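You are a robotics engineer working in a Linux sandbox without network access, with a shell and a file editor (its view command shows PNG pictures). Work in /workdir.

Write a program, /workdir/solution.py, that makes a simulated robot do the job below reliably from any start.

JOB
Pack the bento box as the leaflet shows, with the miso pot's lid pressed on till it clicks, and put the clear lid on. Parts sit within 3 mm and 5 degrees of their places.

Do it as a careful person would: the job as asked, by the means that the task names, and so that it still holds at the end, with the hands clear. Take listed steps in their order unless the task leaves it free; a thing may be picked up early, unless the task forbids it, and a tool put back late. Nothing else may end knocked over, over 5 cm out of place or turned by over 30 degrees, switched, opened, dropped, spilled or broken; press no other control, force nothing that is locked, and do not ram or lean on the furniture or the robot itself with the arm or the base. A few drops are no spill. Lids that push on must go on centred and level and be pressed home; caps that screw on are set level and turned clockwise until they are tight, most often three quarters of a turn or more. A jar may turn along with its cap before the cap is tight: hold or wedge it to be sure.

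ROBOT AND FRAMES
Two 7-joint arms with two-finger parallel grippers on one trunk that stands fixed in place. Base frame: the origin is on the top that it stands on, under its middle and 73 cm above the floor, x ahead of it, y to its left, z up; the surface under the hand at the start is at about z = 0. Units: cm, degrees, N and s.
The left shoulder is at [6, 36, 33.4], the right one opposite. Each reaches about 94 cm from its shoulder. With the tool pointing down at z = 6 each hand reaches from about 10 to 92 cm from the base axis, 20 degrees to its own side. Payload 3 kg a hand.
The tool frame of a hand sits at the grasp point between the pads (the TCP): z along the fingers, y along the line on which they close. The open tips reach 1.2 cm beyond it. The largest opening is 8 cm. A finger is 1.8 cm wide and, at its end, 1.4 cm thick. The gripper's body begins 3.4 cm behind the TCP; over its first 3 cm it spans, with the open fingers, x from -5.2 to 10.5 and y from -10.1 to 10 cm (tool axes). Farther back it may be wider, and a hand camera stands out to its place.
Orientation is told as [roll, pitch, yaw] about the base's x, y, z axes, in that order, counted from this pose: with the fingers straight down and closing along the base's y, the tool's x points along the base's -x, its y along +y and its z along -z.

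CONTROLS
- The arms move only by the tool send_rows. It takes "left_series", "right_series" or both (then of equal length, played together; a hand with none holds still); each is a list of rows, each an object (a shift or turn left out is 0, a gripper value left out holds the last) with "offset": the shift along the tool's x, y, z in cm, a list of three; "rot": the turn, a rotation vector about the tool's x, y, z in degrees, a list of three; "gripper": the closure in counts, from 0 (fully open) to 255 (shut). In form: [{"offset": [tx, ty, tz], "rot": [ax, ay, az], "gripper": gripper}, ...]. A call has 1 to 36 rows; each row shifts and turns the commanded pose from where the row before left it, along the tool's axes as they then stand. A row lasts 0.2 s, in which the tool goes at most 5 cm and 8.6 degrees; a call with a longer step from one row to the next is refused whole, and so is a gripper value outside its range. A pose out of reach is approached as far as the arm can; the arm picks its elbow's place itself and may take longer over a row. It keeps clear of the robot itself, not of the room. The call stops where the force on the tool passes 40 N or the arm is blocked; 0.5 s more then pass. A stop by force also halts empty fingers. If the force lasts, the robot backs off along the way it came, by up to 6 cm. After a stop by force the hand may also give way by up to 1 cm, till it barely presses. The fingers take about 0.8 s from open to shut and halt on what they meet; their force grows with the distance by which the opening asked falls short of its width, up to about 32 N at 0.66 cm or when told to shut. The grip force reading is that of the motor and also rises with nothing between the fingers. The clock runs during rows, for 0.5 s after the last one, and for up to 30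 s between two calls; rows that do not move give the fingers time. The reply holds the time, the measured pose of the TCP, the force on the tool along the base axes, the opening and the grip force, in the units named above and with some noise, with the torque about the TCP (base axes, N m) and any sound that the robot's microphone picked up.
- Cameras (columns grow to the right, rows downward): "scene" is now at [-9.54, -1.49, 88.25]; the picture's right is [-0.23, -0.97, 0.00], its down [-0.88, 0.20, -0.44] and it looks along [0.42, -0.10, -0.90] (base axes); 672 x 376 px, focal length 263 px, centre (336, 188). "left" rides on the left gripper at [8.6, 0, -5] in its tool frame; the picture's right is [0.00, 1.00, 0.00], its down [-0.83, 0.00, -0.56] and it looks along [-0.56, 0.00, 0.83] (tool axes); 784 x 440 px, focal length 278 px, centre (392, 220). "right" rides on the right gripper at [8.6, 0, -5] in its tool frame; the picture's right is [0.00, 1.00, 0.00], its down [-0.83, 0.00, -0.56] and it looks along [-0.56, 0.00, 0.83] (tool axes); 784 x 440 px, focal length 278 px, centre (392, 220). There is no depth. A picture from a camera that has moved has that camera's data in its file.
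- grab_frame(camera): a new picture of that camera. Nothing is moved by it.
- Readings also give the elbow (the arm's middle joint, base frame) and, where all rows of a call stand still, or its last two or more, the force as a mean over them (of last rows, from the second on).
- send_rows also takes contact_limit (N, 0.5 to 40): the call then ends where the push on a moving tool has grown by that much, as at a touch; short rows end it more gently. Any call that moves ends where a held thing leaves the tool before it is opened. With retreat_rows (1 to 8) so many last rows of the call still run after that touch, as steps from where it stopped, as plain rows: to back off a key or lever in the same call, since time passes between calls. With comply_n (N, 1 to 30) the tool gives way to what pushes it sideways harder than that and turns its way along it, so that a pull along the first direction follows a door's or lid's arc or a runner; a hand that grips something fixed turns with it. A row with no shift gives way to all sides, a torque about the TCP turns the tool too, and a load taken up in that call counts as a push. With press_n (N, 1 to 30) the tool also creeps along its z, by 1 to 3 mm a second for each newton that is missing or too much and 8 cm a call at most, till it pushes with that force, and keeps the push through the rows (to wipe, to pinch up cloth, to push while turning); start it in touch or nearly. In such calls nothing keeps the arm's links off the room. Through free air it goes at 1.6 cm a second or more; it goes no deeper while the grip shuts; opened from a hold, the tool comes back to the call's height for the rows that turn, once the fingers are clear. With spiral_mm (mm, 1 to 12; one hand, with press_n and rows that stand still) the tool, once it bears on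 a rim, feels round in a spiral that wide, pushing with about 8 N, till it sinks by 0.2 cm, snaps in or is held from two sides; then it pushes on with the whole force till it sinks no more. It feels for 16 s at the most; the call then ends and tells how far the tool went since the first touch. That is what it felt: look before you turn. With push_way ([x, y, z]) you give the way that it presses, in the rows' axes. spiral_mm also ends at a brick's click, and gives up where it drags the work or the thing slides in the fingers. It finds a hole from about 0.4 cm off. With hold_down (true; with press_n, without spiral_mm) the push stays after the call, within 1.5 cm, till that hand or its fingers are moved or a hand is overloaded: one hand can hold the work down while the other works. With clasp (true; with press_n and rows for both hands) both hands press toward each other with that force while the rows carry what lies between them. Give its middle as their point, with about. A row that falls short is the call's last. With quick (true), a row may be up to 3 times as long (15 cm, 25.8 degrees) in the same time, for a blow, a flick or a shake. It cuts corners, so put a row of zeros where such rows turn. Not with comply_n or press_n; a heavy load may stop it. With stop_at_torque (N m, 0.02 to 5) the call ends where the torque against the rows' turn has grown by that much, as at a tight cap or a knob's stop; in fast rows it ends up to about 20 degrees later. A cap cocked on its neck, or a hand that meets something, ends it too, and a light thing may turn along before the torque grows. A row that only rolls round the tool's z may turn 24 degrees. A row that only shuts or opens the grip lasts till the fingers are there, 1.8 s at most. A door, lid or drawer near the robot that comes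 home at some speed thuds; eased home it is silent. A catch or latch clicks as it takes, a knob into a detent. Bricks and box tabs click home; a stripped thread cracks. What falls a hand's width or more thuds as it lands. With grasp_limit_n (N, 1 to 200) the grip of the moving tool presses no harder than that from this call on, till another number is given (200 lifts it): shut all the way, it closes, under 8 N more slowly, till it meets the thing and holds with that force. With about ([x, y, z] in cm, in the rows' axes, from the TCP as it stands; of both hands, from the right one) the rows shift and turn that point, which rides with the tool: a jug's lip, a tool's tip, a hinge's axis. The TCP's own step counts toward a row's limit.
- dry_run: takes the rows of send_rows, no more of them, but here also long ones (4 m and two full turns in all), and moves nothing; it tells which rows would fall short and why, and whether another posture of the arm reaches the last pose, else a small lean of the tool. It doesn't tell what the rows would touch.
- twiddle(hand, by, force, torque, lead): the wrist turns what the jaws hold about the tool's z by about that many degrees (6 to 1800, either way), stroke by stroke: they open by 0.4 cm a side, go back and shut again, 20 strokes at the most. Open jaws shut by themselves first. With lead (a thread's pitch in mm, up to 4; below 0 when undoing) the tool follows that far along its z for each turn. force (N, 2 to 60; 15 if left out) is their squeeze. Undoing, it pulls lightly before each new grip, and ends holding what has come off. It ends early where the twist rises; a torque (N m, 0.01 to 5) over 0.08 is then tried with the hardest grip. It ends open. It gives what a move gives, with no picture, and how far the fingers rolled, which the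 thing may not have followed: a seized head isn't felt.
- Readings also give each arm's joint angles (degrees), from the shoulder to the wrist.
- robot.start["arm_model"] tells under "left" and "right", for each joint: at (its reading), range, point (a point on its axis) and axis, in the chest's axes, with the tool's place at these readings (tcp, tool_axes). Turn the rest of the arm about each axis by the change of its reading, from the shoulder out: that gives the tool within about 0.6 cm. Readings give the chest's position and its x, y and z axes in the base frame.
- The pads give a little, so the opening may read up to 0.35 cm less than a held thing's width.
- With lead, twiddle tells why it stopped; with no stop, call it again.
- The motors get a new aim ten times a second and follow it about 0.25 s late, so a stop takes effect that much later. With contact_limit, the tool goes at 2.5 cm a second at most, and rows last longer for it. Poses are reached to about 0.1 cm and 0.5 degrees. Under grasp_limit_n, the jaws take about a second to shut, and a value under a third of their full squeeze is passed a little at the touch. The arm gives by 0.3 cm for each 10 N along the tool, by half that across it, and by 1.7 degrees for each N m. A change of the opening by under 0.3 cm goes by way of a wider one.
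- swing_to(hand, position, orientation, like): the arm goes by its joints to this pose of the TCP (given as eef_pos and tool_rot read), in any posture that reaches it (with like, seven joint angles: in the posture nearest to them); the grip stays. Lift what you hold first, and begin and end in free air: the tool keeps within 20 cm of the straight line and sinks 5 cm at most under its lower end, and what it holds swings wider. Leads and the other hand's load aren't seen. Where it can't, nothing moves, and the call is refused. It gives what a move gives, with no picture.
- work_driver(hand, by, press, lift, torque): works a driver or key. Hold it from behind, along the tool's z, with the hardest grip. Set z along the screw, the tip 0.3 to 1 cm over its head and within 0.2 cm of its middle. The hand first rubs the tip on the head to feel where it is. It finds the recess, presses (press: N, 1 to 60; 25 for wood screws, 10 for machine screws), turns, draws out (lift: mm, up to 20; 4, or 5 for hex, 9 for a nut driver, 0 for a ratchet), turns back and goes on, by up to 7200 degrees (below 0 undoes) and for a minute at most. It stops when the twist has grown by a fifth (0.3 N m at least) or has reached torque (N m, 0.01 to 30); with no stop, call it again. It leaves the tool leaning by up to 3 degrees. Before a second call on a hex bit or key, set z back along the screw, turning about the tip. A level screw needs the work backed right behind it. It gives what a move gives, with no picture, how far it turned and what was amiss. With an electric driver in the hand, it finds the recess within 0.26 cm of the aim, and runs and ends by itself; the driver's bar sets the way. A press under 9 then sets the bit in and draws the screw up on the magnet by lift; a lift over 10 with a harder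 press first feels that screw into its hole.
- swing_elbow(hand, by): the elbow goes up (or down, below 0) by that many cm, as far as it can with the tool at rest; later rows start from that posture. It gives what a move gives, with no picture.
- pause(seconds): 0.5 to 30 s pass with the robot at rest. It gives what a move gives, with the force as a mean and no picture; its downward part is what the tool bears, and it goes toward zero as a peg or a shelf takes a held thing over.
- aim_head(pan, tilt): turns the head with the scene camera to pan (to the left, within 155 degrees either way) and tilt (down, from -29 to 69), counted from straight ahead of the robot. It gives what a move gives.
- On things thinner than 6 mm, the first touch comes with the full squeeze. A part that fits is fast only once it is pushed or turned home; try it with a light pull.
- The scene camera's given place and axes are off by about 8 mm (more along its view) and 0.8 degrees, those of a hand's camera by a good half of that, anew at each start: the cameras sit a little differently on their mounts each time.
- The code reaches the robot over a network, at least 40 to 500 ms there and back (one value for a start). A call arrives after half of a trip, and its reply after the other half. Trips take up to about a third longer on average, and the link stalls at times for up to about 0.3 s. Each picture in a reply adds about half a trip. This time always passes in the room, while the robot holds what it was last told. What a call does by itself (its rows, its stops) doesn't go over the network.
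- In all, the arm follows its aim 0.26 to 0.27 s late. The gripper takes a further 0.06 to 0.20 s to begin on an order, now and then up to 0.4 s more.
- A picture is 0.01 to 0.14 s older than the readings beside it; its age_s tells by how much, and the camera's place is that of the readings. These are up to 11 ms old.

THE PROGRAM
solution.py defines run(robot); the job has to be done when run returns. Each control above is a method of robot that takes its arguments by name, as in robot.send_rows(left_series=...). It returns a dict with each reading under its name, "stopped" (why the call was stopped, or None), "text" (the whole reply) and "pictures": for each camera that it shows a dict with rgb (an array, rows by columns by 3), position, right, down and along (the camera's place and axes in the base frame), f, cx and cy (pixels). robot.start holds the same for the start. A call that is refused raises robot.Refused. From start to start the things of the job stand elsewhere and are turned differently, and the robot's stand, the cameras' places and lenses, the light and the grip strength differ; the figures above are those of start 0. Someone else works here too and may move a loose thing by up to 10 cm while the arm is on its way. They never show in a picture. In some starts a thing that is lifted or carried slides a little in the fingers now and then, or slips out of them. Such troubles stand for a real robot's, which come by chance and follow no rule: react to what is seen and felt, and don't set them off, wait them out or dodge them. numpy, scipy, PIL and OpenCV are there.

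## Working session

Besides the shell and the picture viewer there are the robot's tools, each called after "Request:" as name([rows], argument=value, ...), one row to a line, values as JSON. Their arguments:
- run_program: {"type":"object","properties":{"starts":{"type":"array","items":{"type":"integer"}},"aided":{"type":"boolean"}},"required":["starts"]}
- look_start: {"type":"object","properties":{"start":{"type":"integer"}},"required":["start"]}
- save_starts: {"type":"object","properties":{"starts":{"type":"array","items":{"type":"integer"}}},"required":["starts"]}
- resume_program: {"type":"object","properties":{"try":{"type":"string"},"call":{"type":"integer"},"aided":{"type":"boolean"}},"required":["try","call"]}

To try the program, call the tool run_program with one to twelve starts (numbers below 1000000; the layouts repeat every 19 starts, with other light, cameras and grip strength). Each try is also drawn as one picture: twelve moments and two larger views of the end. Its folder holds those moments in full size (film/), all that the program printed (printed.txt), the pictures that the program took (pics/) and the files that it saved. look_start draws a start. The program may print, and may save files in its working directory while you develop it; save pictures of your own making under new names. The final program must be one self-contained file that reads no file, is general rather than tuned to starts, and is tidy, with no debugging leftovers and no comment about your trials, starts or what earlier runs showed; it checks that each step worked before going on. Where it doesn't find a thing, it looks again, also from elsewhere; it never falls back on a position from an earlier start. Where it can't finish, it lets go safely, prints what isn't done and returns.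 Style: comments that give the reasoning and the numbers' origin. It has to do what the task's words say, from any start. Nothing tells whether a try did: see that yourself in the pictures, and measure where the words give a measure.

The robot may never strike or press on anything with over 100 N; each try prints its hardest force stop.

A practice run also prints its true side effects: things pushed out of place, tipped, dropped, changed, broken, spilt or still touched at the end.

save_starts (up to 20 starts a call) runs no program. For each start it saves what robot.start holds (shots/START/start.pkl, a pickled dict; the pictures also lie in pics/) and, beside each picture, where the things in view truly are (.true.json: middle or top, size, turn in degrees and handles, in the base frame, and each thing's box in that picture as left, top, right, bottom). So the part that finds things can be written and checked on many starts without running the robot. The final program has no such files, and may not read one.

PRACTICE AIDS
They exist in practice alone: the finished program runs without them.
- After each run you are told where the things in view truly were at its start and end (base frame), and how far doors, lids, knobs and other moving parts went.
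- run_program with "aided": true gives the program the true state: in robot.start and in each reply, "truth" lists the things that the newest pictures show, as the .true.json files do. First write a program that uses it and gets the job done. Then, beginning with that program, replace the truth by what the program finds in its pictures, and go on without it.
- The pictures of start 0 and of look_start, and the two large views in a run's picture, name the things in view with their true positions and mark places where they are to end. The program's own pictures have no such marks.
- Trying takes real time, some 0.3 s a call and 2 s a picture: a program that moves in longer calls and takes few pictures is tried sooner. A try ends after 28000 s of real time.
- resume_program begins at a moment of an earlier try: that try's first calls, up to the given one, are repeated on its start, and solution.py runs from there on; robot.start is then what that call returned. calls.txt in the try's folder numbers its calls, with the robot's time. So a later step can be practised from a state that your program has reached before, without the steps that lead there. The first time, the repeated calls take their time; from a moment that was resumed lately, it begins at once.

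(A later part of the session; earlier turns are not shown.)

```bash
cd /workdir && cp /tmp/solution_safe_056.py solution.py && cp -r src /tmp/src_057 && grep -c leant runs/057_*/notes.txt | tr '\n' ' '; echo; tools/sum.sh 057 | cut -c1-330; grep -n "INJECT\|examine\|BRING\|DRAG\|MISSED\|LOST\|PUT BACK\|BLOCKED\|HAND" runs/057_start106/notes.txt | cut -c1-210 | head -24
```

```text
runs/057_start102/notes.txt:0 runs/057_start105/notes.txt:0 runs/057_start106/notes.txt:0 runs/057_start110/notes.txt:0 runs/057_start111/notes.txt:0 runs/057_start112/notes.txt:0 runs/057_start113/notes.txt:0 runs/057_start114/notes.txt:0 runs/057_start115/notes.txt:0 runs/057_start116/notes.txt:0 
== 057_start102 Stopped: dividers are in
Traceback (most recent call last):
== 057_start105 Stopped: dividers are in
Traceback (most recent call last):
== 057_start106 Stopped: the long divider could not be packed
Traceback (most recent call last):
== 057_start110 Stopped: dividers are in
Traceback (most recent call last):
== 057_start111 Stopped: dividers are in
Traceback (most recent call last):
== 057_start112 Stopped: dividers are in
Traceback (most recent call last):
== 057_start113 Stopped: dividers are in
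Traceback (most recent call last):
== 057_start114 Stopped: dividers are in
Traceback (most recent call last):
== 057_start115 Stopped: dividers are in
Traceback (most recent call last):
== 057_start116 Stopped: dividers are in
Traceback (most recent call last):
31:BRING long divider [ 48.32 -36.33   1.   -96.72] right [ 48.32 -36.33   4.3   83.28   0.     0.  ] 1.80 put [27.23 -4.48  3.8  81.91  0.    0.  ]
39:   INJECT long divider [ 43.61 -28.97   9.34  83.     0.1    0.  ]
41:   LOST [32.4  -8.94  9.19 82.2   0.3  -0.2 ] 1.01
53:   examine long divider 0.22 [22.58  5.36  2.16] [88.96  1.21 -8.92] tilt 9 true [46.4, -33.2, 2.6] yaw -96 tilt 39
71:   examine long divider 0.82 [ 46.5  -33.1    2.31] [-96.28   0.15  35.55] tilt 36 true [46.4, -33.2, 2.6] yaw -96 tilt 39
76:   DRAG long divider [ 46.5  -33.1    2.31] [ 46.5  -33.1    5.17 172.02   0.     0.  ] [1.2 0. ] -29.30
89:   examine long divider 0.75 [ 45.92 -33.26   2.46] [-95.36  -0.31  35.69] tilt 36 true [46.0, -33.3, 2.6] yaw -95 tilt 39
91:   DRAG long divider [ 45.92 -33.26   2.46] [ 46.47 -33.26   5.32 171.91   0.     0.  ] [2.2 0. ] -19.83
103:   examine long divider 0.71 [ 45.62 -33.3    2.46] [-94.39  -0.15  36.75] tilt 37 true [45.7, -33.4, 2.6] yaw -94 tilt 39
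105:   DRAG long divider [ 45.62 -33.3    2.46] [ 45.74 -37.35   5.55  -8.08 -20.     0.  ] [1.69 1.41] -44.57
116:   examine long divider 0.52 [ 45.67 -33.38   2.38] [ 85.95   0.28 -35.7 ] tilt 36 true [45.7, -33.4, 2.6] yaw -94 tilt 40
118:   DRAG long divider [ 45.67 -33.38   2.38] [ 46.9  -29.26   5.47  -7.96 -20.     0.  ] [2.07 0.75] -23.47
130:   examine long divider 0.81 [ 45.67 -33.31   2.41] [ 85.94   0.53 -36.47] tilt 36 true [45.7, -33.4, 2.6] yaw -94 tilt 40
132:   DRAG long divider [ 45.67 -33.31   2.41] [ 46.2  -37.65   5.55 -53.04 -20.     0.  ] [2.2 0. ] -30.30
144:   examine long divider 0.49 [ 45.49 -33.42   2.41] [-94.77   0.17  35.24] tilt 35 true [45.5, -33.4, 2.6] yaw -95 tilt 39
146:   DRAG long divider [ 45.49 -33.42   2.41] [ 46.34 -33.12   5.51  -8.07 -20.     0.  ] [1.69 1.41] -22.67
157:   examine long divider 0.51 [ 45.57 -33.48   2.17] [ 85.36  -0.13 -32.85] tilt 33 true [45.5, -33.4, 2.6] yaw -95 tilt 39
159:   DRAG long divider [ 45.57 -33.48   2.17] [ 46.1  -37.17   5.31  -7.97 -20.     0.  ] [1.69 1.41] -30.01
170:   examine long divider 0.49 [ 45.56 -33.38   2.29] [-94.38  -0.27  33.06] tilt 33 true [45.5, -33.4, 2.6] yaw -95 tilt 39
172:   DRAG long divider [ 45.56 -33.38   2.29] [ 46.72 -29.1    5.41  -8.06 -20.     0.  ] [1.69 1.41] -24.65
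184:   examine long divider 0.50 [ 45.53 -33.39   2.19] [ 85.5   -0.67 -32.9 ] tilt 33 true [45.5, -33.4, 2.6] yaw -95 tilt 39
196:   examine long divider 0.50 [ 45.56 -33.42   2.17] [-94.6   -0.21  33.19] tilt 33 true [45.5, -33.4, 2.6] yaw -95 tilt 39
198:   DRAG long divider [ 45.56 -33.42   2.17] [ 46.54 -33.49   5.31  -8.01 -20.     0.  ] [2.2 0. ] -32.01
209:   examine long divider 0.51 [ 45.56 -33.48   2.22] [ 85.53  -0.5  -33.04] tilt 33 true [45.5, -33.4, 2.6] yaw -95 tilt 39
```

```bash
cd /workdir && cmp solution.py /tmp/solution_safe_056.py && echo same_as_safe && wc -l solution.py src/*.py && diff -rq src /tmp/src_057; cat build.sh
```

```text
same_as_safe
  2744 solution.py
   175 src/00_head.py
   327 src/10_arm.py
    27 src/20_truth.py
   450 src/20_vision.py
   327 src/22_tumbled.py
    59 src/25_dev.py
  1556 src/30_job.py
  5665 total
#!/bin/bash
cd /workdir
if [ "$1" = final ]; then cat src/00_head.py src/10_arm.py src/20_vision.py src/22_tumbled.py src/30_job.py | grep -v '# DEV$' > solution.py
else cat src/00_head.py src/10_arm.py src/20_vision.py src/22_tumbled.py src/25_dev.py src/30_job.py $1 > solution.py; fi
(cd /tmp && python3 -c "import runpy;runpy.run_path('/workdir/solution.py')"); python3 -m pyflakes solution.py 2>/dev/null | head
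```

```bash
cd /workdir && cat src/00_head.py && grep -n "^def \|^class \|    def " src/30_job.py
```

```text
"""Packs the bento box as its leaflet shows. Units: cm, degrees, N."""
import warnings
from collections import namedtuple
from dataclasses import dataclass
from itertools import compress, islice, product

import cv2
import numpy as np
from scipy.ndimage import gaussian_filter1d, minimum_filter1d
from scipy.optimize import least_squares
from scipy.spatial.distance import cdist
from scipy.spatial.transform import Rotation

# The angles of a thing that stands on end are ambiguous, but any of them will do.
warnings.filterwarnings('ignore', 'Gimbal lock')

# An upright thing's pose is [x, y, height of its foot, yaw]. That of a tumbled thing or of a
# tool is [x, y, z, yaw, pitch, roll]; a tool's pitch is a lean about the line on which it closes.


@dataclass(frozen=True)
class Part:
    name: str
    size: tuple          # along its own x, y and z; the fingers close along y
    period: int          # turn after which it is the same again; 0 for a round thing
    bite: float = 0.0    # how far the finger tips go down past its top
    force: float = 8.0   # squeeze: food is soft, the cups are thin
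    drop: float = 0.0    # height from which it is let go in the box

    @property
    def large(self):
        return self.size[0] > 10


@dataclass(eq=False)
class Thing:
    part: Part
    pose: np.ndarray
    place: np.ndarray = None   # in the box's frame, once it has been packed
    home: np.ndarray = None    # where it last stood before it was lifted
    fallen: bool = False       # whether it has ever fallen, or fallen over

    @property
    def tumbled(self):
        return len(self.pose) == 6

    @property
    def middle(self):
        return middle_of(self.part, self.pose)

    def seen_at(self, pose):
        """Takes a new pose; of the turns that look alike upright, the one nearest to the old."""
        if len(pose) == 4:
            period = self.part.period
            pose[3] = self.pose[3] + (wrap(pose[3] - self.pose[3], period) if period else 0)
        self.pose = pose


# The fingers flare out 1.9 cm above their tips and would wedge against the box's wall,
# so the wide pieces are held by their top and let go a little above the floor.
BOX = Part('bento box', (24.4, 18.4, 4.8), 180)
LONG_DIVIDER = Part('long divider', (23.4, 0.4, 3.8), 180, 1.7, 200)
SHORT_DIVIDER = Part('short divider', (17.4, 0.4, 3.8), 180, 1.7, 200)
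RICE = Part('rice roll', (3.0, 5.0, 3.0), 180, 0.9, 8, 0.25)
OMELETTE = Part('omelette slice', (3.2, 4.8, 2.4), 180, 0.75, 8, 0.45)
GREEN_CUP = Part('green side cup', (4.75, 4.75, 2.1), 0, 0.55, 5, 0.5)
ORANGE_CUP = Part('orange side cup', (4.75, 4.75, 2.1), 0, 0.55, 5, 0.5)
MEATBALL = Part('meatball', (3.1, 3.1, 2.8), 0, 1.55, 3)
TOMATO = Part('cherry tomato', (2.9, 2.9, 2.6), 0, 1.45, 6)
SUSHI = Part('sushi roll', (3.1, 3.1, 2.6), 360, 1.6, 6, 0.15)
POT = Part('miso pot', (2.8, 2.8, 2.6), 0, 1.6, 8, 0.15)
POT_LID = Part('pot lid', (3.1, 3.1, 1.1), 0, 0.8, 200)
CLEAR_LID = Part('bento lid', (25.4, 19.4, 3.3), 180, 1.3, 200)
REFLECTION = Part("the walls' image in the box's glossy floor", BOX.size, 180)
SHEET = Part('leaflet', (42.0, 0.0, 26.2), 180)   # its pose is that of its lower edge

FLOOR = 0.5        # the box's floor above the table
RIM = 4.8          # and its rim
CUP_RIM = 2.6      # a side cup's rim, in the box
CUP_FLOOR = 0.4    # and its floor, above its foot
RACK = 1.0         # the dividers' foot in their rack
BOARD = 0.8        # the chopping board's top above the table
COVERED = 3.8      # the clear lid's foot when it is home on the box
LEAN = 0.577       # the leaflet leans back by 30 degrees: this much for each cm of height

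DIVIDERS = (LONG_DIVIDER, SHORT_DIVIDER)
CUPS = (GREEN_CUP, ORANGE_CUP)
BALLS = (TOMATO, MEATBALL)
# What sits in or on another part, and how far above that part's foot.
SEATS = {MEATBALL: (ORANGE_CUP, CUP_FLOOR), TOMATO: (GREEN_CUP, CUP_FLOOR), POT_LID: (POT, 2.0)}

# The leaflet's steps in their order, each with its place as measured on the
# leaflet's plan: from the box's middle to the right, away from the reader, up, turn.
LEAFLET = [
    (LONG_DIVIDER, (0, 0, FLOOR, 0)),
    (SHORT_DIVIDER, (0, 0, FLOOR, 90)),
    (RICE, (-9.6, 4.5, FLOOR, 0)),
    (RICE, (-6.0, 4.5, FLOOR, 0)),
    (RICE, (-2.4, 4.5, FLOOR, 0)),
    (OMELETTE, (-8.3, -4.5, FLOOR, 0)),
    (OMELETTE, (-3.7, -4.5, FLOOR, 0)),
    (ORANGE_CUP, (8.7, 4.5, FLOOR, 0)),
    (GREEN_CUP, (3.3, 4.5, FLOOR, 0)),
    (MEATBALL, (8.7, 4.5, FLOOR + CUP_FLOOR, 0)),
    (TOMATO, (3.3, 4.5, FLOOR + CUP_FLOOR, 0)),
    (SUSHI, (2.4, -4.5, FLOOR, 0)),
    (SUSHI, (6.0, -4.5, FLOOR, 0)),
    (POT, (9.6, -4.5, FLOOR, 0)),
    (POT_LID, (9.6, -4.5, FLOOR + 2.0, 0)),
    (CLEAR_LID, (0, 0, COVERED, 0)),
]


class Trouble(Exception):
    """A step that could not be done."""


def wrap(angle, period=360):
    return (angle + period / 2) % period - period / 2


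def heading(yaw):
    return np.array([np.cos(np.radians(yaw)), np.sin(np.radians(yaw))])


def bearing(vector):
    return np.degrees(np.arctan2(vector[1], vector[0]))


def apart(a, b):
    """Distance between two places, seen from above."""
    return float(np.hypot(a[0] - b[0], a[1] - b[1]))


def attitude(pose):
    return Rotation.from_euler('ZYX', np.append(pose[3:], [0, 0])[:3], degrees=True)


def placed(pose, points):
    """Points of a thing's own frame, in the base frame."""
    return np.asarray(points, float) @ attitude(pose).as_matrix().T + pose[:3]


def frame(pose):
    """A pose as a 4 x 4 matrix. A tool's frame is then that of an upright thing in its grip."""
    return np.block([[attitude(pose).as_matrix(), np.c_[pose[:3]]], [0, 0, 0, 1]])


def pose_of(matrix):
    return np.append(matrix[:3, 3], Rotation.from_matrix(matrix[:3, :3]).as_euler('ZYX', degrees=True))


def tilt(pose):
    return np.degrees(np.arccos(np.clip(frame(pose)[2, 2], -1, 1)))


def middle_of(part, pose):
    return placed(pose, [0, 0, part.size[2] / 2])


def compose(pose, inner):
    """The pose of what sits at `inner` in the frame of a thing at `pose`."""
    if len(pose) == 6:
        return pose_of(frame(pose) @ frame(inner))
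    return np.r_[placed(pose, inner[:3]), pose[3] + inner[3], inner[4:]]


def relative(pose, other):
    """The pose `other` in the frame of a thing at `pose`."""
    if len(pose) == 6:
        return pose_of(np.linalg.inv(frame(pose)) @ frame(other))
    c, s = heading(pose[3])
    x, y, z = other[:3] - pose[:3]
    return np.r_[c * x + s * y, c * y - s * x, z, other[3] - pose[3], other[4:]]

10:def clearance(tool, opening, obstacles, width=np.inf):
26:def wall_points(part, pose, inset=0.0):
40:def inside(part, pose, points, margin=0.0):
47:def covers(part, pose, point, margin=0.0):
52:def lowest_tip(tool, opening):
56:def tool_to_touch(point, angles):
61:def drawn_back(tool, by):
66:def holds(part):
84:def purchases(thing, tool):
100:def righting_lean(held):
106:def tool_to_put(goal, held, like):
125:class Table:
128:    def __init__(self, robot):
139:    def other(self):
142:    def look(self, load=3.3):
152:    def look_from(self, x, y, z, yaw=0.0, pitch=CAMERA_DOWN):
163:    def look_down_on(self, place, z, pitch=24.0):
174:        def awkwardness(yaw):
181:    def look_round(self, place, z):
189:    def use(self, arm):
202:    def calibrate(self):
225:    def packed(self, part):
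228:    def seat(self, part):
232:    def foot_height(self, view, part, pose):
249:    def measure(view, part, pose):
259:    def candidates(self, view, part, middle, radius):
271:    def taken(self, part, pose, but=None):
278:    def believable(self, sureness, pose):
282:    def find_box(self):
293:    def find_leaflet(self):
306:    def set_box(self, pose):
314:    def see_box(self, view):
325:    def locate_box(self):
335:    def box_still(self, view):
341:    def survey(self):
363:    def seek(self, view, thing, near, radius):
368:    def see(self, view, thing, radius=13.0):
381:    def see_divider(self, thing):
401:    def inspect(self, thing):
420:    def clues(self, views, thing):
425:    def examine(self, thing, near):
459:    def top_up(self, roll):
464:        def pattern(thing):
475:    def standing(self, clues, part, pose):
495:    def find(self, thing):
518:    def obstacles(self, *but):
530:    def free_spots(self, thing):
543:        def remoteness(spot):
554:class Packer(Table):
556:    def __init__(self, robot):
564:    def grips(self, arm, thing, pitches, deepest):
580:        def fitting(bite, pitch, offset, turn):
596:    def puts(self, grip, thing, goal):
612:    def any_grips(self, arm, thing):
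625:        def gap(tool, width, opening):
647:    def resting_puts(self, grip, thing, spots):
671:    def effort(self, grip, put):
682:    def choose(self, options):
695:    def direct_ways(self, thing, goal):
705:    def fetching_ways(self, thing):
710:        def promise(grip):
714:        def roomy(spot):
731:    def hover(self, tool, grip):
737:    def sight(self, thing, grip):
741:        def tool():
744:        def unmoved(within):
773:    def close_on(self, thing, grip, tool, above):
799:    def take(self, thing, grip):
825:    def draw_out(self, thing):
833:    def hangs_level(self, held):
842:    def lift(self, height):
847:    def carry(self, part, held, place, put):
868:    def bring(self, thing, place):
905:    def recover(self, thing):
920:    def set_aside(self, *things):
925:    def fetch(self, thing):
949:    def stacks(self):
953:    def pile(self, thing):
957:    def neighbours(self, thing):
969:    def tops(thing):
981:    def jams(self, mover, shifts):
992:    def loosening(self, thing, mover):
998:        def crowding(shift):
1011:    def ways_out(self, divider):
1027:    def drags(self, mover, slides):
1039:    def slide_out(self, thing):
1042:    def loosen(self, thing):
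1045:    def drag(self, thing, slides):
1067:    def line_up(self, thing):
1078:    def make_room(self, thing):
1093:    def rescue(self, thing, goal):
1135:    def slot_puts(arm, held, goal):
1142:    def meeting(arm, part, held):
1152:    def hand_over(self, part, held, meeting):
1183:    def put_in(self, part, tool):
1196:    def release(self, by=None):
1202:    def set_down(self, tool, drop, level=0.12):
1215:    def put_back(self):
1225:    def press(self, spot, top, force):
1238:    def slot_in(self, part, tool):
1248:        def pose(slide, height, tilt=0.0, aside=0.0):
1253:        def reach(goal):
1278:    def cap(self, tool):
1305:    def cover(self, tool):
1315:        def pose(out, height, end=0.0, side=0.0):
1341:    def reach_over(self, spot, level, opening, turn):
1346:        def pose(arm):
1355:    def stroke(self, tool, shift, doubt):
1369:    def mid_compartment(self, cup):
1373:    def nudge(self, thing, place):
1388:    def shift_ball(self, thing, goal, turn):
1412:    def offset(self, thing, place):
1417:    def within_nudge(self, thing, place):
1425:    def settle(self, thing, place, demand=0.6):
1454:    def settle_ball(self, ball, place, limit, attempt):
1475:    def review(self):
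1492:    def pending(self):
1497:    def advance(self):
1525:    def pack(self):
1539:    def withdraw(self):
1546:def run(robot):
```

```bash
cd /workdir && cat src/22_tumbled.py
```

```text
# ------------------------------------------------------------------ seeing what has tumbled

def loft(rings, *paints):
    """A surface through rings of points, with the colour of each strip between two of them."""
    return np.array(rings, np.float32), paints * ((len(rings) - 1) // len(paints))


def lathed(profile, *paints):
    return loft([ring(width, width, z)[::3] for width, z in profile], *paints)


def frame_ring(a, b, z, counts):
    """Points spread along a rectangle, so many on each side and on each end."""
    corners = np.array([[a, b, 0], [-a, b, 0], [-a, -b, 0], [a, -b, 0], [a, b, 0]]) / 2 + [0, 0, z]
    return np.vstack([np.linspace(p, q, count, endpoint=False)
                      for p, q, count in zip(corners, corners[1:], counts * 2)])


def bar(length, width, low, high, paint):
    """An upright plate, as sections along its length."""
    stops = np.linspace(-length / 2, length / 2, int(length / 1.7) + 1)
    sections = [(0, 0, stops[0]), *((width, high - low, x) for x in stops), (0, 0, stops[-1])]
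    return loft([frame_ring(*section, (1, 4))[:, [2, 0, 1]] + [0, 0, (low + high) / 2] for section in sections], paint)


def globe(width, height, paint):
    angles = np.radians(np.arange(-90, 91, 30))
    return lathed(zip(width * np.cos(angles), height / 2 * (1 + np.sin(angles))), paint)


def can(bottom, top, height):
    return [(0, 0), (0.6 * bottom, 0), (bottom, 0), ((bottom + top) / 2, height / 2),
            (top, height), (0.6 * top, height), (0, height)]


# Each thing's whole surface, by which it is known however it lies.
SOLIDS = {
    BOX: [loft([frame_ring(24.4 - inset, 18.4 - inset, z, (16, 12)) for inset, z in (
        (0.5, 0), (0.3, 1.6), (0.1, 3.2), (0, RIM), (0.8, RIM), (0.8, 3.3), (0.8, 1.9), (0.8, FLOOR))], 'dark')],
    REFLECTION: [loft([frame_ring(23.6, 17.6, z, (16, 12)) for z in (FLOOR, 2 * FLOOR - RIM)], 'lacquer')],
    SHEET: [loft([[[x, LEAN * z, z] for x in np.linspace(-21, 21, 9)] for z in np.linspace(0, 26.2, 9)], 'print')],
    LONG_DIVIDER: [bar(23.4, 0.4, 0, 3.8, 'lacquer')],
    SHORT_DIVIDER: [bar(17.4, 0.4, 0, 3.8, 'lacquer')],
    RICE: [loft([ring(width, width, y, width / 4)[1::3][::-1, [0, 2, 1]] + [0, 0, 1.5] for width, y in (
        (0, -2.45), (2.0, -2.4), (2.85, -2.0), (2.85, -1), (2.9, 0), (2.85, 1), (2.85, 2.0), (2.0, 2.4), (0, 2.45))],
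        *['white'] * 3, 'black', 'black', *['white'] * 3)],
    OMELETTE: [loft([ring(3.15 * k, 4.75 * k, z, 1.17 * k)[1::3] for k, z in can(1, 1, 2.36)], 'egg')],
    GREEN_CUP: [lathed(can(3.9, 4.7, 2.05), 'green')],
    ORANGE_CUP: [lathed(can(3.9, 4.7, 2.05), 'orange')],
    MEATBALL: [globe(3.0, 2.9, 'meat')],
    TOMATO: [globe(2.8, 2.65, 'scarlet')],
    SUSHI: [lathed(can(2.95, 2.95, 2.56), 'filling', 'white', 'black', 'black', 'white', 'filling')],
    POT: [lathed([(0, 0), (2.7, 0), (2.75, 1.0), (2.75, 1.9), (2.35, 2.58), (2.0, 2.58), (0, 2.58)],
                 *['china'] * 5, 'brown')],
    POT_LID: [lathed(can(3.06, 3.06, 1.05), 'cobalt')],
    CLEAR_LID: [loft([frame_ring(25.4 - inset, 19.4 - inset, z, (8, 6))
                      for inset, z in ((0, 0), (0, 1.3), (0.8, 1.3), (0.8, 0), (0, 0))], 'dark'),
                bar(6.0, 1.2, 1.3, 3.3, 'dark')],
}
# These look the same upside down but for the marks on one face: whether that is the upper one.
MARKED = {OMELETTE: True, SUSHI: True, POT_LID: False}
# The match above which a thing is taken to be there, if not 0.55: midway between true and false ones.
FAINT = {MEATBALL: 0.3, CLEAR_LID: 0.3, LONG_DIVIDER: 0.39, SHORT_DIVIDER: 0.39}
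RANDOM = np.random.default_rng(0)


def contrast(a, b):
    """How plainly colours differ, from 0 to 1; a sixth in brightness is plain."""
    return np.minimum(np.linalg.norm(a - b, axis=-1) / (np.abs(a + b) + 0.1).sum(-1) / 0.05, 1)


class Clues:
    """What a picture has to tell about a part, once the known things are accounted for.

    Each of its maps has three layers: how much a pixel is of the part's colour, how much
    it counts (not at all where a known thing of that colour is), and the known things' distance.
    """

    def __init__(self, view, part, known):
        self.view, faces = view, []
        for thing in known:
            for rings, paints in SOLIDS[thing.part]:
                here = placed(thing.pose, rings)
                there = np.roll(here, -1, 1)
                quads = np.stack([here[:-1], there[:-1], there[1:], here[1:]], 2)
                distances = np.linalg.norm(quads - view.position, axis=3).max(2)
                faces += [(distances[k, n], paints[k], quads[k, n])
                          for k, n in np.argwhere(((quads - view.position) @ view.axes[2]).min(2) > 1)]
        names = sorted({paint for _, paint, _ in faces})
        distance, painted = np.full_like(view.clear, 999), np.full_like(view.clear, -1)
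        for far, paint, quad in sorted(faces, key=lambda face: -face[0]):
            corners = np.round(view.project(quad)).astype(np.int32)
            cv2.fillConvexPoly(distance, corners, far)
            cv2.fillConvexPoly(painted, corners, names.index(paint))
        explained = sum(view.paint(paint) * cv2.dilate(np.uint8(painted == k), np.ones((5, 5)))
                        for k, paint in enumerate(names)).clip(0, 1)
        shares = {paint: view.paint(paint) for _, paints in SOLIDS[part] for paint in paints}
        shares['any'] = np.max(list(shares.values()), axis=0)
        self.maps = {paint: np.dstack([share * (1 - explained) * view.clear, (1 - share * explained) * view.clear,
                                       distance]).astype(np.float32) for paint, share in shares.items()}
        # Nor does an edge tell anything where a known thing has one.
        self.maps['any'][cv2.morphologyEx(painted, cv2.MORPH_GRADIENT, np.ones((5, 5))) > 0, :2] = 0
        steps = cv2.morphologyEx(view.rgb, cv2.MORPH_GRADIENT, np.ones((5, 5)))
        self.maps['edge'] = self.maps['any'].copy()
        self.maps['edge'][..., 0] *= contrast(view.rgb, view.rgb - steps)

    def read(self, paint, pixels, distances):
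        """The first two layers at these pixels, or nothing where a known thing is nearer."""
        layers = self.view.sample_many(self.maps[paint], pixels.reshape(-1, 2)).reshape(*distances.shape, 3)
        return np.moveaxis(layers[..., :2], -1, 0) * (distances < layers[..., 2] + 0.3)

    def tally(self, points, paints, slack):
        """Counts (agreeing, visible, all) for each of many placings of a loft (placing, ring, point).

        They are given first for the faces' colours, then for a step in colour within `slack` cm of the outline.
        """
        view, counts = self.view, np.zeros((2, 3, len(points)))
        distances = np.linalg.norm(points - view.position, axis=3)
        here = view.project(points).astype(np.float32)
        there = np.roll(here, -1, 2)
        up, across = there[:, 1:] - here[:, :-1], here[:, 1:] - there[:, :-1]
        areas = np.maximum(across[..., 0] * up[..., 1] - across[..., 1] * up[..., 0], 0)
        middles = (here[:, 1:] + here[:, :-1] + there[:, 1:] + there[:, :-1]) / 4
        for k, paint in enumerate(paints):
            agreeing, visible = self.read(paint, middles[:, k], (distances[:, k] + distances[:, k + 1]) / 2)
            counts[0] += (np.array([agreeing, visible, np.ones_like(visible)]) * areas[:, k]).sum(2)
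        # The outline runs between the faces that are turned to the camera and the others.
        shown = (areas > 0).astype(np.int8)
        for start, end, side in ((here[:, 1:-1], there[:, 1:-1], shown[:, 1:] - shown[:, :-1]),
                                 (here[:, 1:], here[:, :-1], shown - np.roll(shown, 1, 2))):
            on = np.nonzero(side)
            middle, step, distance = (start[on] + end[on]) / 2, end[on] - start[on], distances[:, 1:][on]
            length = np.hypot(*step.T) + 1e-6
            margin = np.maximum(slack * view.focal / distance, 1)
            inward = step[:, ::-1] * [1, -1] * (side[on] * margin / length)[:, None]
            inner, outer = (view.sample_many(view.rgb, middle + k * inward) for k in (1, -1))
            (own, visible), (beyond, _) = (self.read('any', middle + k * inward, distance) for k in (1, -1))
            agreeing = own * contrast(inner, outer) * (1 - 0.4 * beyond)
            counts[1] += [np.bincount(on[0], weights * length, len(points)) for weights in (agreeing, visible, 1)]
        return counts


def surface(part, pose):
    return placed(pose, SOLIDS[part][0][0].reshape(-1, 3))


def about_middle(part, middle, turn):
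    """The pose of a thing with its middle there and this attitude."""
    return np.append(middle - turn.apply([0, 0, part.size[2] / 2]), turn.as_euler('ZYX', degrees=True))


def rolled(part, pose, angle, axis='x'):
    return about_middle(part, middle_of(part, pose), attitude(pose) * Rotation.from_euler(axis, angle, degrees=True))


def evidence(clues, paint, spots):
    return np.mean([clue.read(paint, clue.view.project(spots), np.zeros(spots.shape[:-1]))[0] for clue in clues], 0)


def strewn(clues, paint, near, reach, heights, count):
    """Spots in the room round a place, drawn by how much all the pictures show there."""
    spots = np.c_[near[:2] + RANDOM.uniform(-reach, reach, (300000, 2)), RANDOM.uniform(*heights, 300000)]
    seen = evidence(clues, paint, spots) ** 4 + 1e-9
    return RANDOM.choice(spots, count, p=seen / seen.sum())


def guesses(clues, part, near, radius):
    """Attitudes and middles of a part, strewn over the pixels of its colours."""
    length, _, height = part.size
    if not part.large:
        return Rotation.random(4000, RANDOM), strewn(clues, 'any', near, radius + length / 2, (0.2, 6), 4000)
    # The clear lid lies nearly level, and a spot is anywhere on its edges.
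    spots = strewn(clues, 'edge', near, radius + length / 2, (0.2, 8), 24000)
    angles = np.c_[RANDOM.uniform(-180, 180, len(spots)), RANDOM.normal(0, 8, (len(spots), 2))]
    turns, points = Rotation.from_euler('ZYX', angles, degrees=True), surface(part, np.zeros(4))
    middles = spots - turns.apply(RANDOM.choice(points, len(spots)) - [0, 0, height / 2])
    within = (np.hypot(*(middles[:, :2] - near[:2]).T) < radius) & (middles[:, 2] > 0)
    return turns[within], middles[within]


def divider_guesses(clues, part, near, radius, flat):
    """Attitudes and middles that lay a divider's edge along a straight, nearly level edge of the pictures."""
    length, _, height = part.size
    ends = strewn(clues, 'edge', near, radius + length / 2, (0.2 if flat else height - 0.2, 9), (2, 150000))
    run = np.linalg.norm(ends[1] - ends[0], axis=1)
    weights = 1e-12 + ((run > 0.45 * length) & (run < length) & (abs(ends[1] - ends[0])[:, 2] < 0.4 * run)
                       & (np.hypot(*(ends.mean(0)[:, :2] - near[:2]).T) < radius + 2))
    fitting = weights > 1
    weights[fitting] = 1e-9 + evidence(clues, 'edge', np.linspace(*ends[:, fitting], 12)).mean(0) ** 4
    drawn = RANDOM.choice(len(run), 8000, p=weights / weights.sum())
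    (start, end), run = ends[:, drawn], run[drawn] + 1e-6
    angles = np.c_[bearing((end - start).T), np.degrees(np.arcsin((start - end)[:, 2] / run)),
                   RANDOM.choice([-90, 90], len(run)) * flat + RANDOM.normal(0, 8, len(run))]
    turns, slides = Rotation.from_euler('ZYX', angles, degrees=True), RANDOM.uniform(-0.5, 0.5, len(run))
    return turns, (start + end) / 2 + turns.apply(np.outer(slides * (length - run), [1, 0, 0]) - [0, 0, height / 2])


def match(clues, part, turns, middles, slack):
    """How well each of many guesses agrees with the pictures: 1 at best.

    The outline counts the more, the nearer the guesses have come; for a divider, which is
    as red as the box's floor, it alone counts. In doubt, a thing lies low.
    """
    scores, turns = [], turns.as_matrix().transpose(0, 2, 1)
    for rings, paints in SOLIDS[part]:
        points = (rings.reshape(-1, 3) - [0, 0, part.size[2] / 2]) @ turns + middles[:, None]
        counts = sum(clue.tally(points.reshape(-1, *rings.shape), paints, slack) for clue in clues)
        colour, edges = counts[:, 0] / np.maximum(counts[:, 1], 0.6 * counts[:, 2] + 1e-6)
        sunk = np.maximum(-0.15 - points[..., 2].min(1), 0)
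        scores.append(edges + (0.2 + slack) * (colour - edges) * (part not in DIVIDERS) - 0.3 * sunk)
    return np.mean(scores, axis=0) - (0.01 if part in DIVIDERS else 0.03) * (middles[:, 2] - 2)


def climb(clues, part, turns, middles, free=1):
    """(match, pose) of the best guess, after all have climbed by ever smaller random steps.

    `free` scales the steps along and about the thing's own axes. The worse guesses are given up on the way.
    """
    size = np.array(part.size)
    scores = np.concatenate([match(clues, part, turns[k:k + 1000], middles[k:k + 1000], 0.4)
                             for k in range(0, len(middles), 1000)])
    # A turn moves the thing's far ends by as much as a shift does.
    scale = np.r_[1, 1, 1, 2 / np.hypot(size[[1, 2, 0]], size[[2, 0, 1]])] * free
    for step, keep in zip(np.geomspace(0.7, 0.04, 36), np.geomspace(200, 6, 36).astype(int)):
        parents = np.argsort(-scores)[:keep]
        keep, brood = len(parents), 700 // keep + 2
        moves = RANDOM.normal(0, step * scale, (keep, brood, 6)) * (RANDOM.random((keep, brood, 6)) < 0.5)
        moves[:, 0] = 0
        moves, parents = moves.reshape(-1, 6), np.repeat(parents, brood)
        middles = middles[parents] + turns[parents].apply(moves[:, :3])
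        turns = turns[parents] * Rotation.from_rotvec(moves[:, 3:])
        scores = match(clues, part, turns, middles, np.clip(step, 0.1, 0.4))
        fittest = scores.reshape(keep, brood).argmax(1) + brood * np.arange(keep)
        turns, middles, scores = turns[fittest], middles[fittest], scores[fittest]
    best = int(scores.argmax())
    return scores[best], about_middle(part, middles[best], turns[best])


def refine(clues, part, pose, free):
    return climb(clues, part, Rotation.concatenate([attitude(pose)] * 3), np.tile(middle_of(part, pose), (3, 1)), free)


def best_pose(clues, part, near, radius):
    """(match, pose) of the likeliest way in which a part lies within `radius` of a place.

    Of the poses that have the same outline, it is the most upright.
    """
    if part in DIVIDERS:
        return max((divider_pose(clues, part, near, radius, flat) for flat in (False, True)), key=lambda way: way[0])
    score, pose = climb(clues, part, *guesses(clues, part, near, radius))
    if part in BALLS:
        return score, about_middle(part, middle_of(part, pose), attitude([0, 0, 0, -90]))
    angles = (0, 90, 180, 270) if part is RICE else (0, 180) if part in MARKED else (0,)
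    return score, min((rolled(part, pose, angle, 'y') for angle in angles), key=tilt)


def divider_pose(clues, part, near, radius, flat):
    """(match, pose) of a divider that lies flat, or else stands on edge.

    The glossy red floor of the box has long edges too, so it takes the slot to be sure of one.
    """
    rolling = 1 if flat else 0.15
    score, pose = climb(clues, part, *divider_guesses(clues, part, near, radius, flat), [1, 1, 1, rolling, 1, 1])
    slotted = by_slot(clues, part, pose)
    if slotted is not None:
        score, pose = refine(clues, part, slotted, [0, 1, 1, 1, 1, 1])
        slotted = by_slot(clues, part, pose)
    if slotted is None:
        return 0.65 * score, min(pose, rolled(part, pose, 180, 'y'), key=tilt)
    return score, slotted


def by_slot(clues, part, pose):
    """A divider's pose set right by the slot in its middle. None if that does not show.

    The long divider has it in its upper half, the short one in its lower half.
    """
    shifts, plainness, weight = np.arange(-0.4 * part.size[0], 0.4 * part.size[0], 0.05), 0, 0
    for clue in clues:
        ray = attitude(pose).inv().apply(clue.view.position - pose[:3])
        grid = np.meshgrid([0.5, 0.8, 1.1, 1.4, 2.4, 2.7, 3.0, 3.3], shifts, indexing='ij')
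        points = placed(pose, np.stack([grid[1], 0 * grid[0], grid[0]], -1))
        pixels = clue.view.project(points)
        visible = clue.read('lacquer', pixels, np.linalg.norm(points - clue.view.position, axis=2))[1]
        colours = clue.view.sample(clue.view.rgb, pixels).reshape(2, 4, -1, 3).mean(1)
        steps = (np.linalg.norm(colours - np.roll(colours, k, 1), axis=2) for k in (11, -11))
        notch = np.minimum(*steps) / (colours.sum(2).mean() + 0.1) * visible.reshape(2, 4, -1).mean(1)
        facing = abs(ray[1]) / np.linalg.norm(ray)
        # Glare crosses both halves.
        plainness += (notch - notch[::-1]) * facing
        weight += facing * visible.mean()
    # An end, or a wall that it crosses, can look like a slot too; but slid there, its outline no longer fits.
    middles = placed(pose, np.c_[shifts, 0 * shifts, 0 * shifts + part.size[2] / 2])
    scores = match(clues, part, attitude(pose) * Rotation.identity(len(shifts)), middles, 0.2)
    plainness = gaussian_filter1d(plainness, 3) / max(weight, 0.4) * (scores > scores.max() - 0.08)
    note('   slot plainness', plainness.max(), weight)  # DEV
    # A slot comes to 0.07 or more, chance to 0.02.
    if plainness.max() < 0.04:
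        return None
    upper, k = np.unravel_index(plainness.argmax(), plainness.shape)
    pose = np.append(placed(pose, [shifts[k], 0, 0]), pose[3:])
    return rolled(part, pose, 180 * (upper != (part is LONG_DIVIDER)))


def dark_lines(view, pose, x, y, height):
    """By how much fine lines dim each point of a grid on a thing's upper face."""
    face = placed(pose, np.stack([x, y, 0 * x + height], -1))
    light = np.log(view.sample(view.rgb, view.project(face)).sum(2) + 0.01)
    return cv2.morphologyEx(light, cv2.MORPH_BLACKHAT, cv2.getStructuringElement(cv2.MORPH_ELLIPSE, (7, 7)))


def markings(view, part, pose):
    """By how much dark lines (grains of rice, an omelette's spiral, a lid's hollow) dim a tenth of the upper face."""
    x, y = np.mgrid[-1.4:1.41:0.04, -1.4:1.41:0.04]
    return np.percentile(dark_lines(view, pose, x, y, part.size[2])[disc(0.8 * (part is not OMELETTE), 1.2)(x, y)], 90)


def grains(view, pose):
    """The pattern of the grains on a rice roll's upper face."""
    return cv2.GaussianBlur(dark_lines(view, pose, *np.mgrid[-1.1:1.11:0.04, -2.25:2.26:0.04], 2.9), (0, 0), 1)


def resemblance(pattern, other):
    """How well the grains at both ends of two rice rolls correlate, either way round and shifted by up to 2 mm."""
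    return max(np.mean([cv2.matchTemplate(turn[:, end], pattern[:, end][5:-5, 4:-4], cv2.TM_CCOEFF_NORMED).max()
                        for end in (slice(30), slice(-30, None))]) for turn in (other, other[::-1, ::-1].copy()))
```

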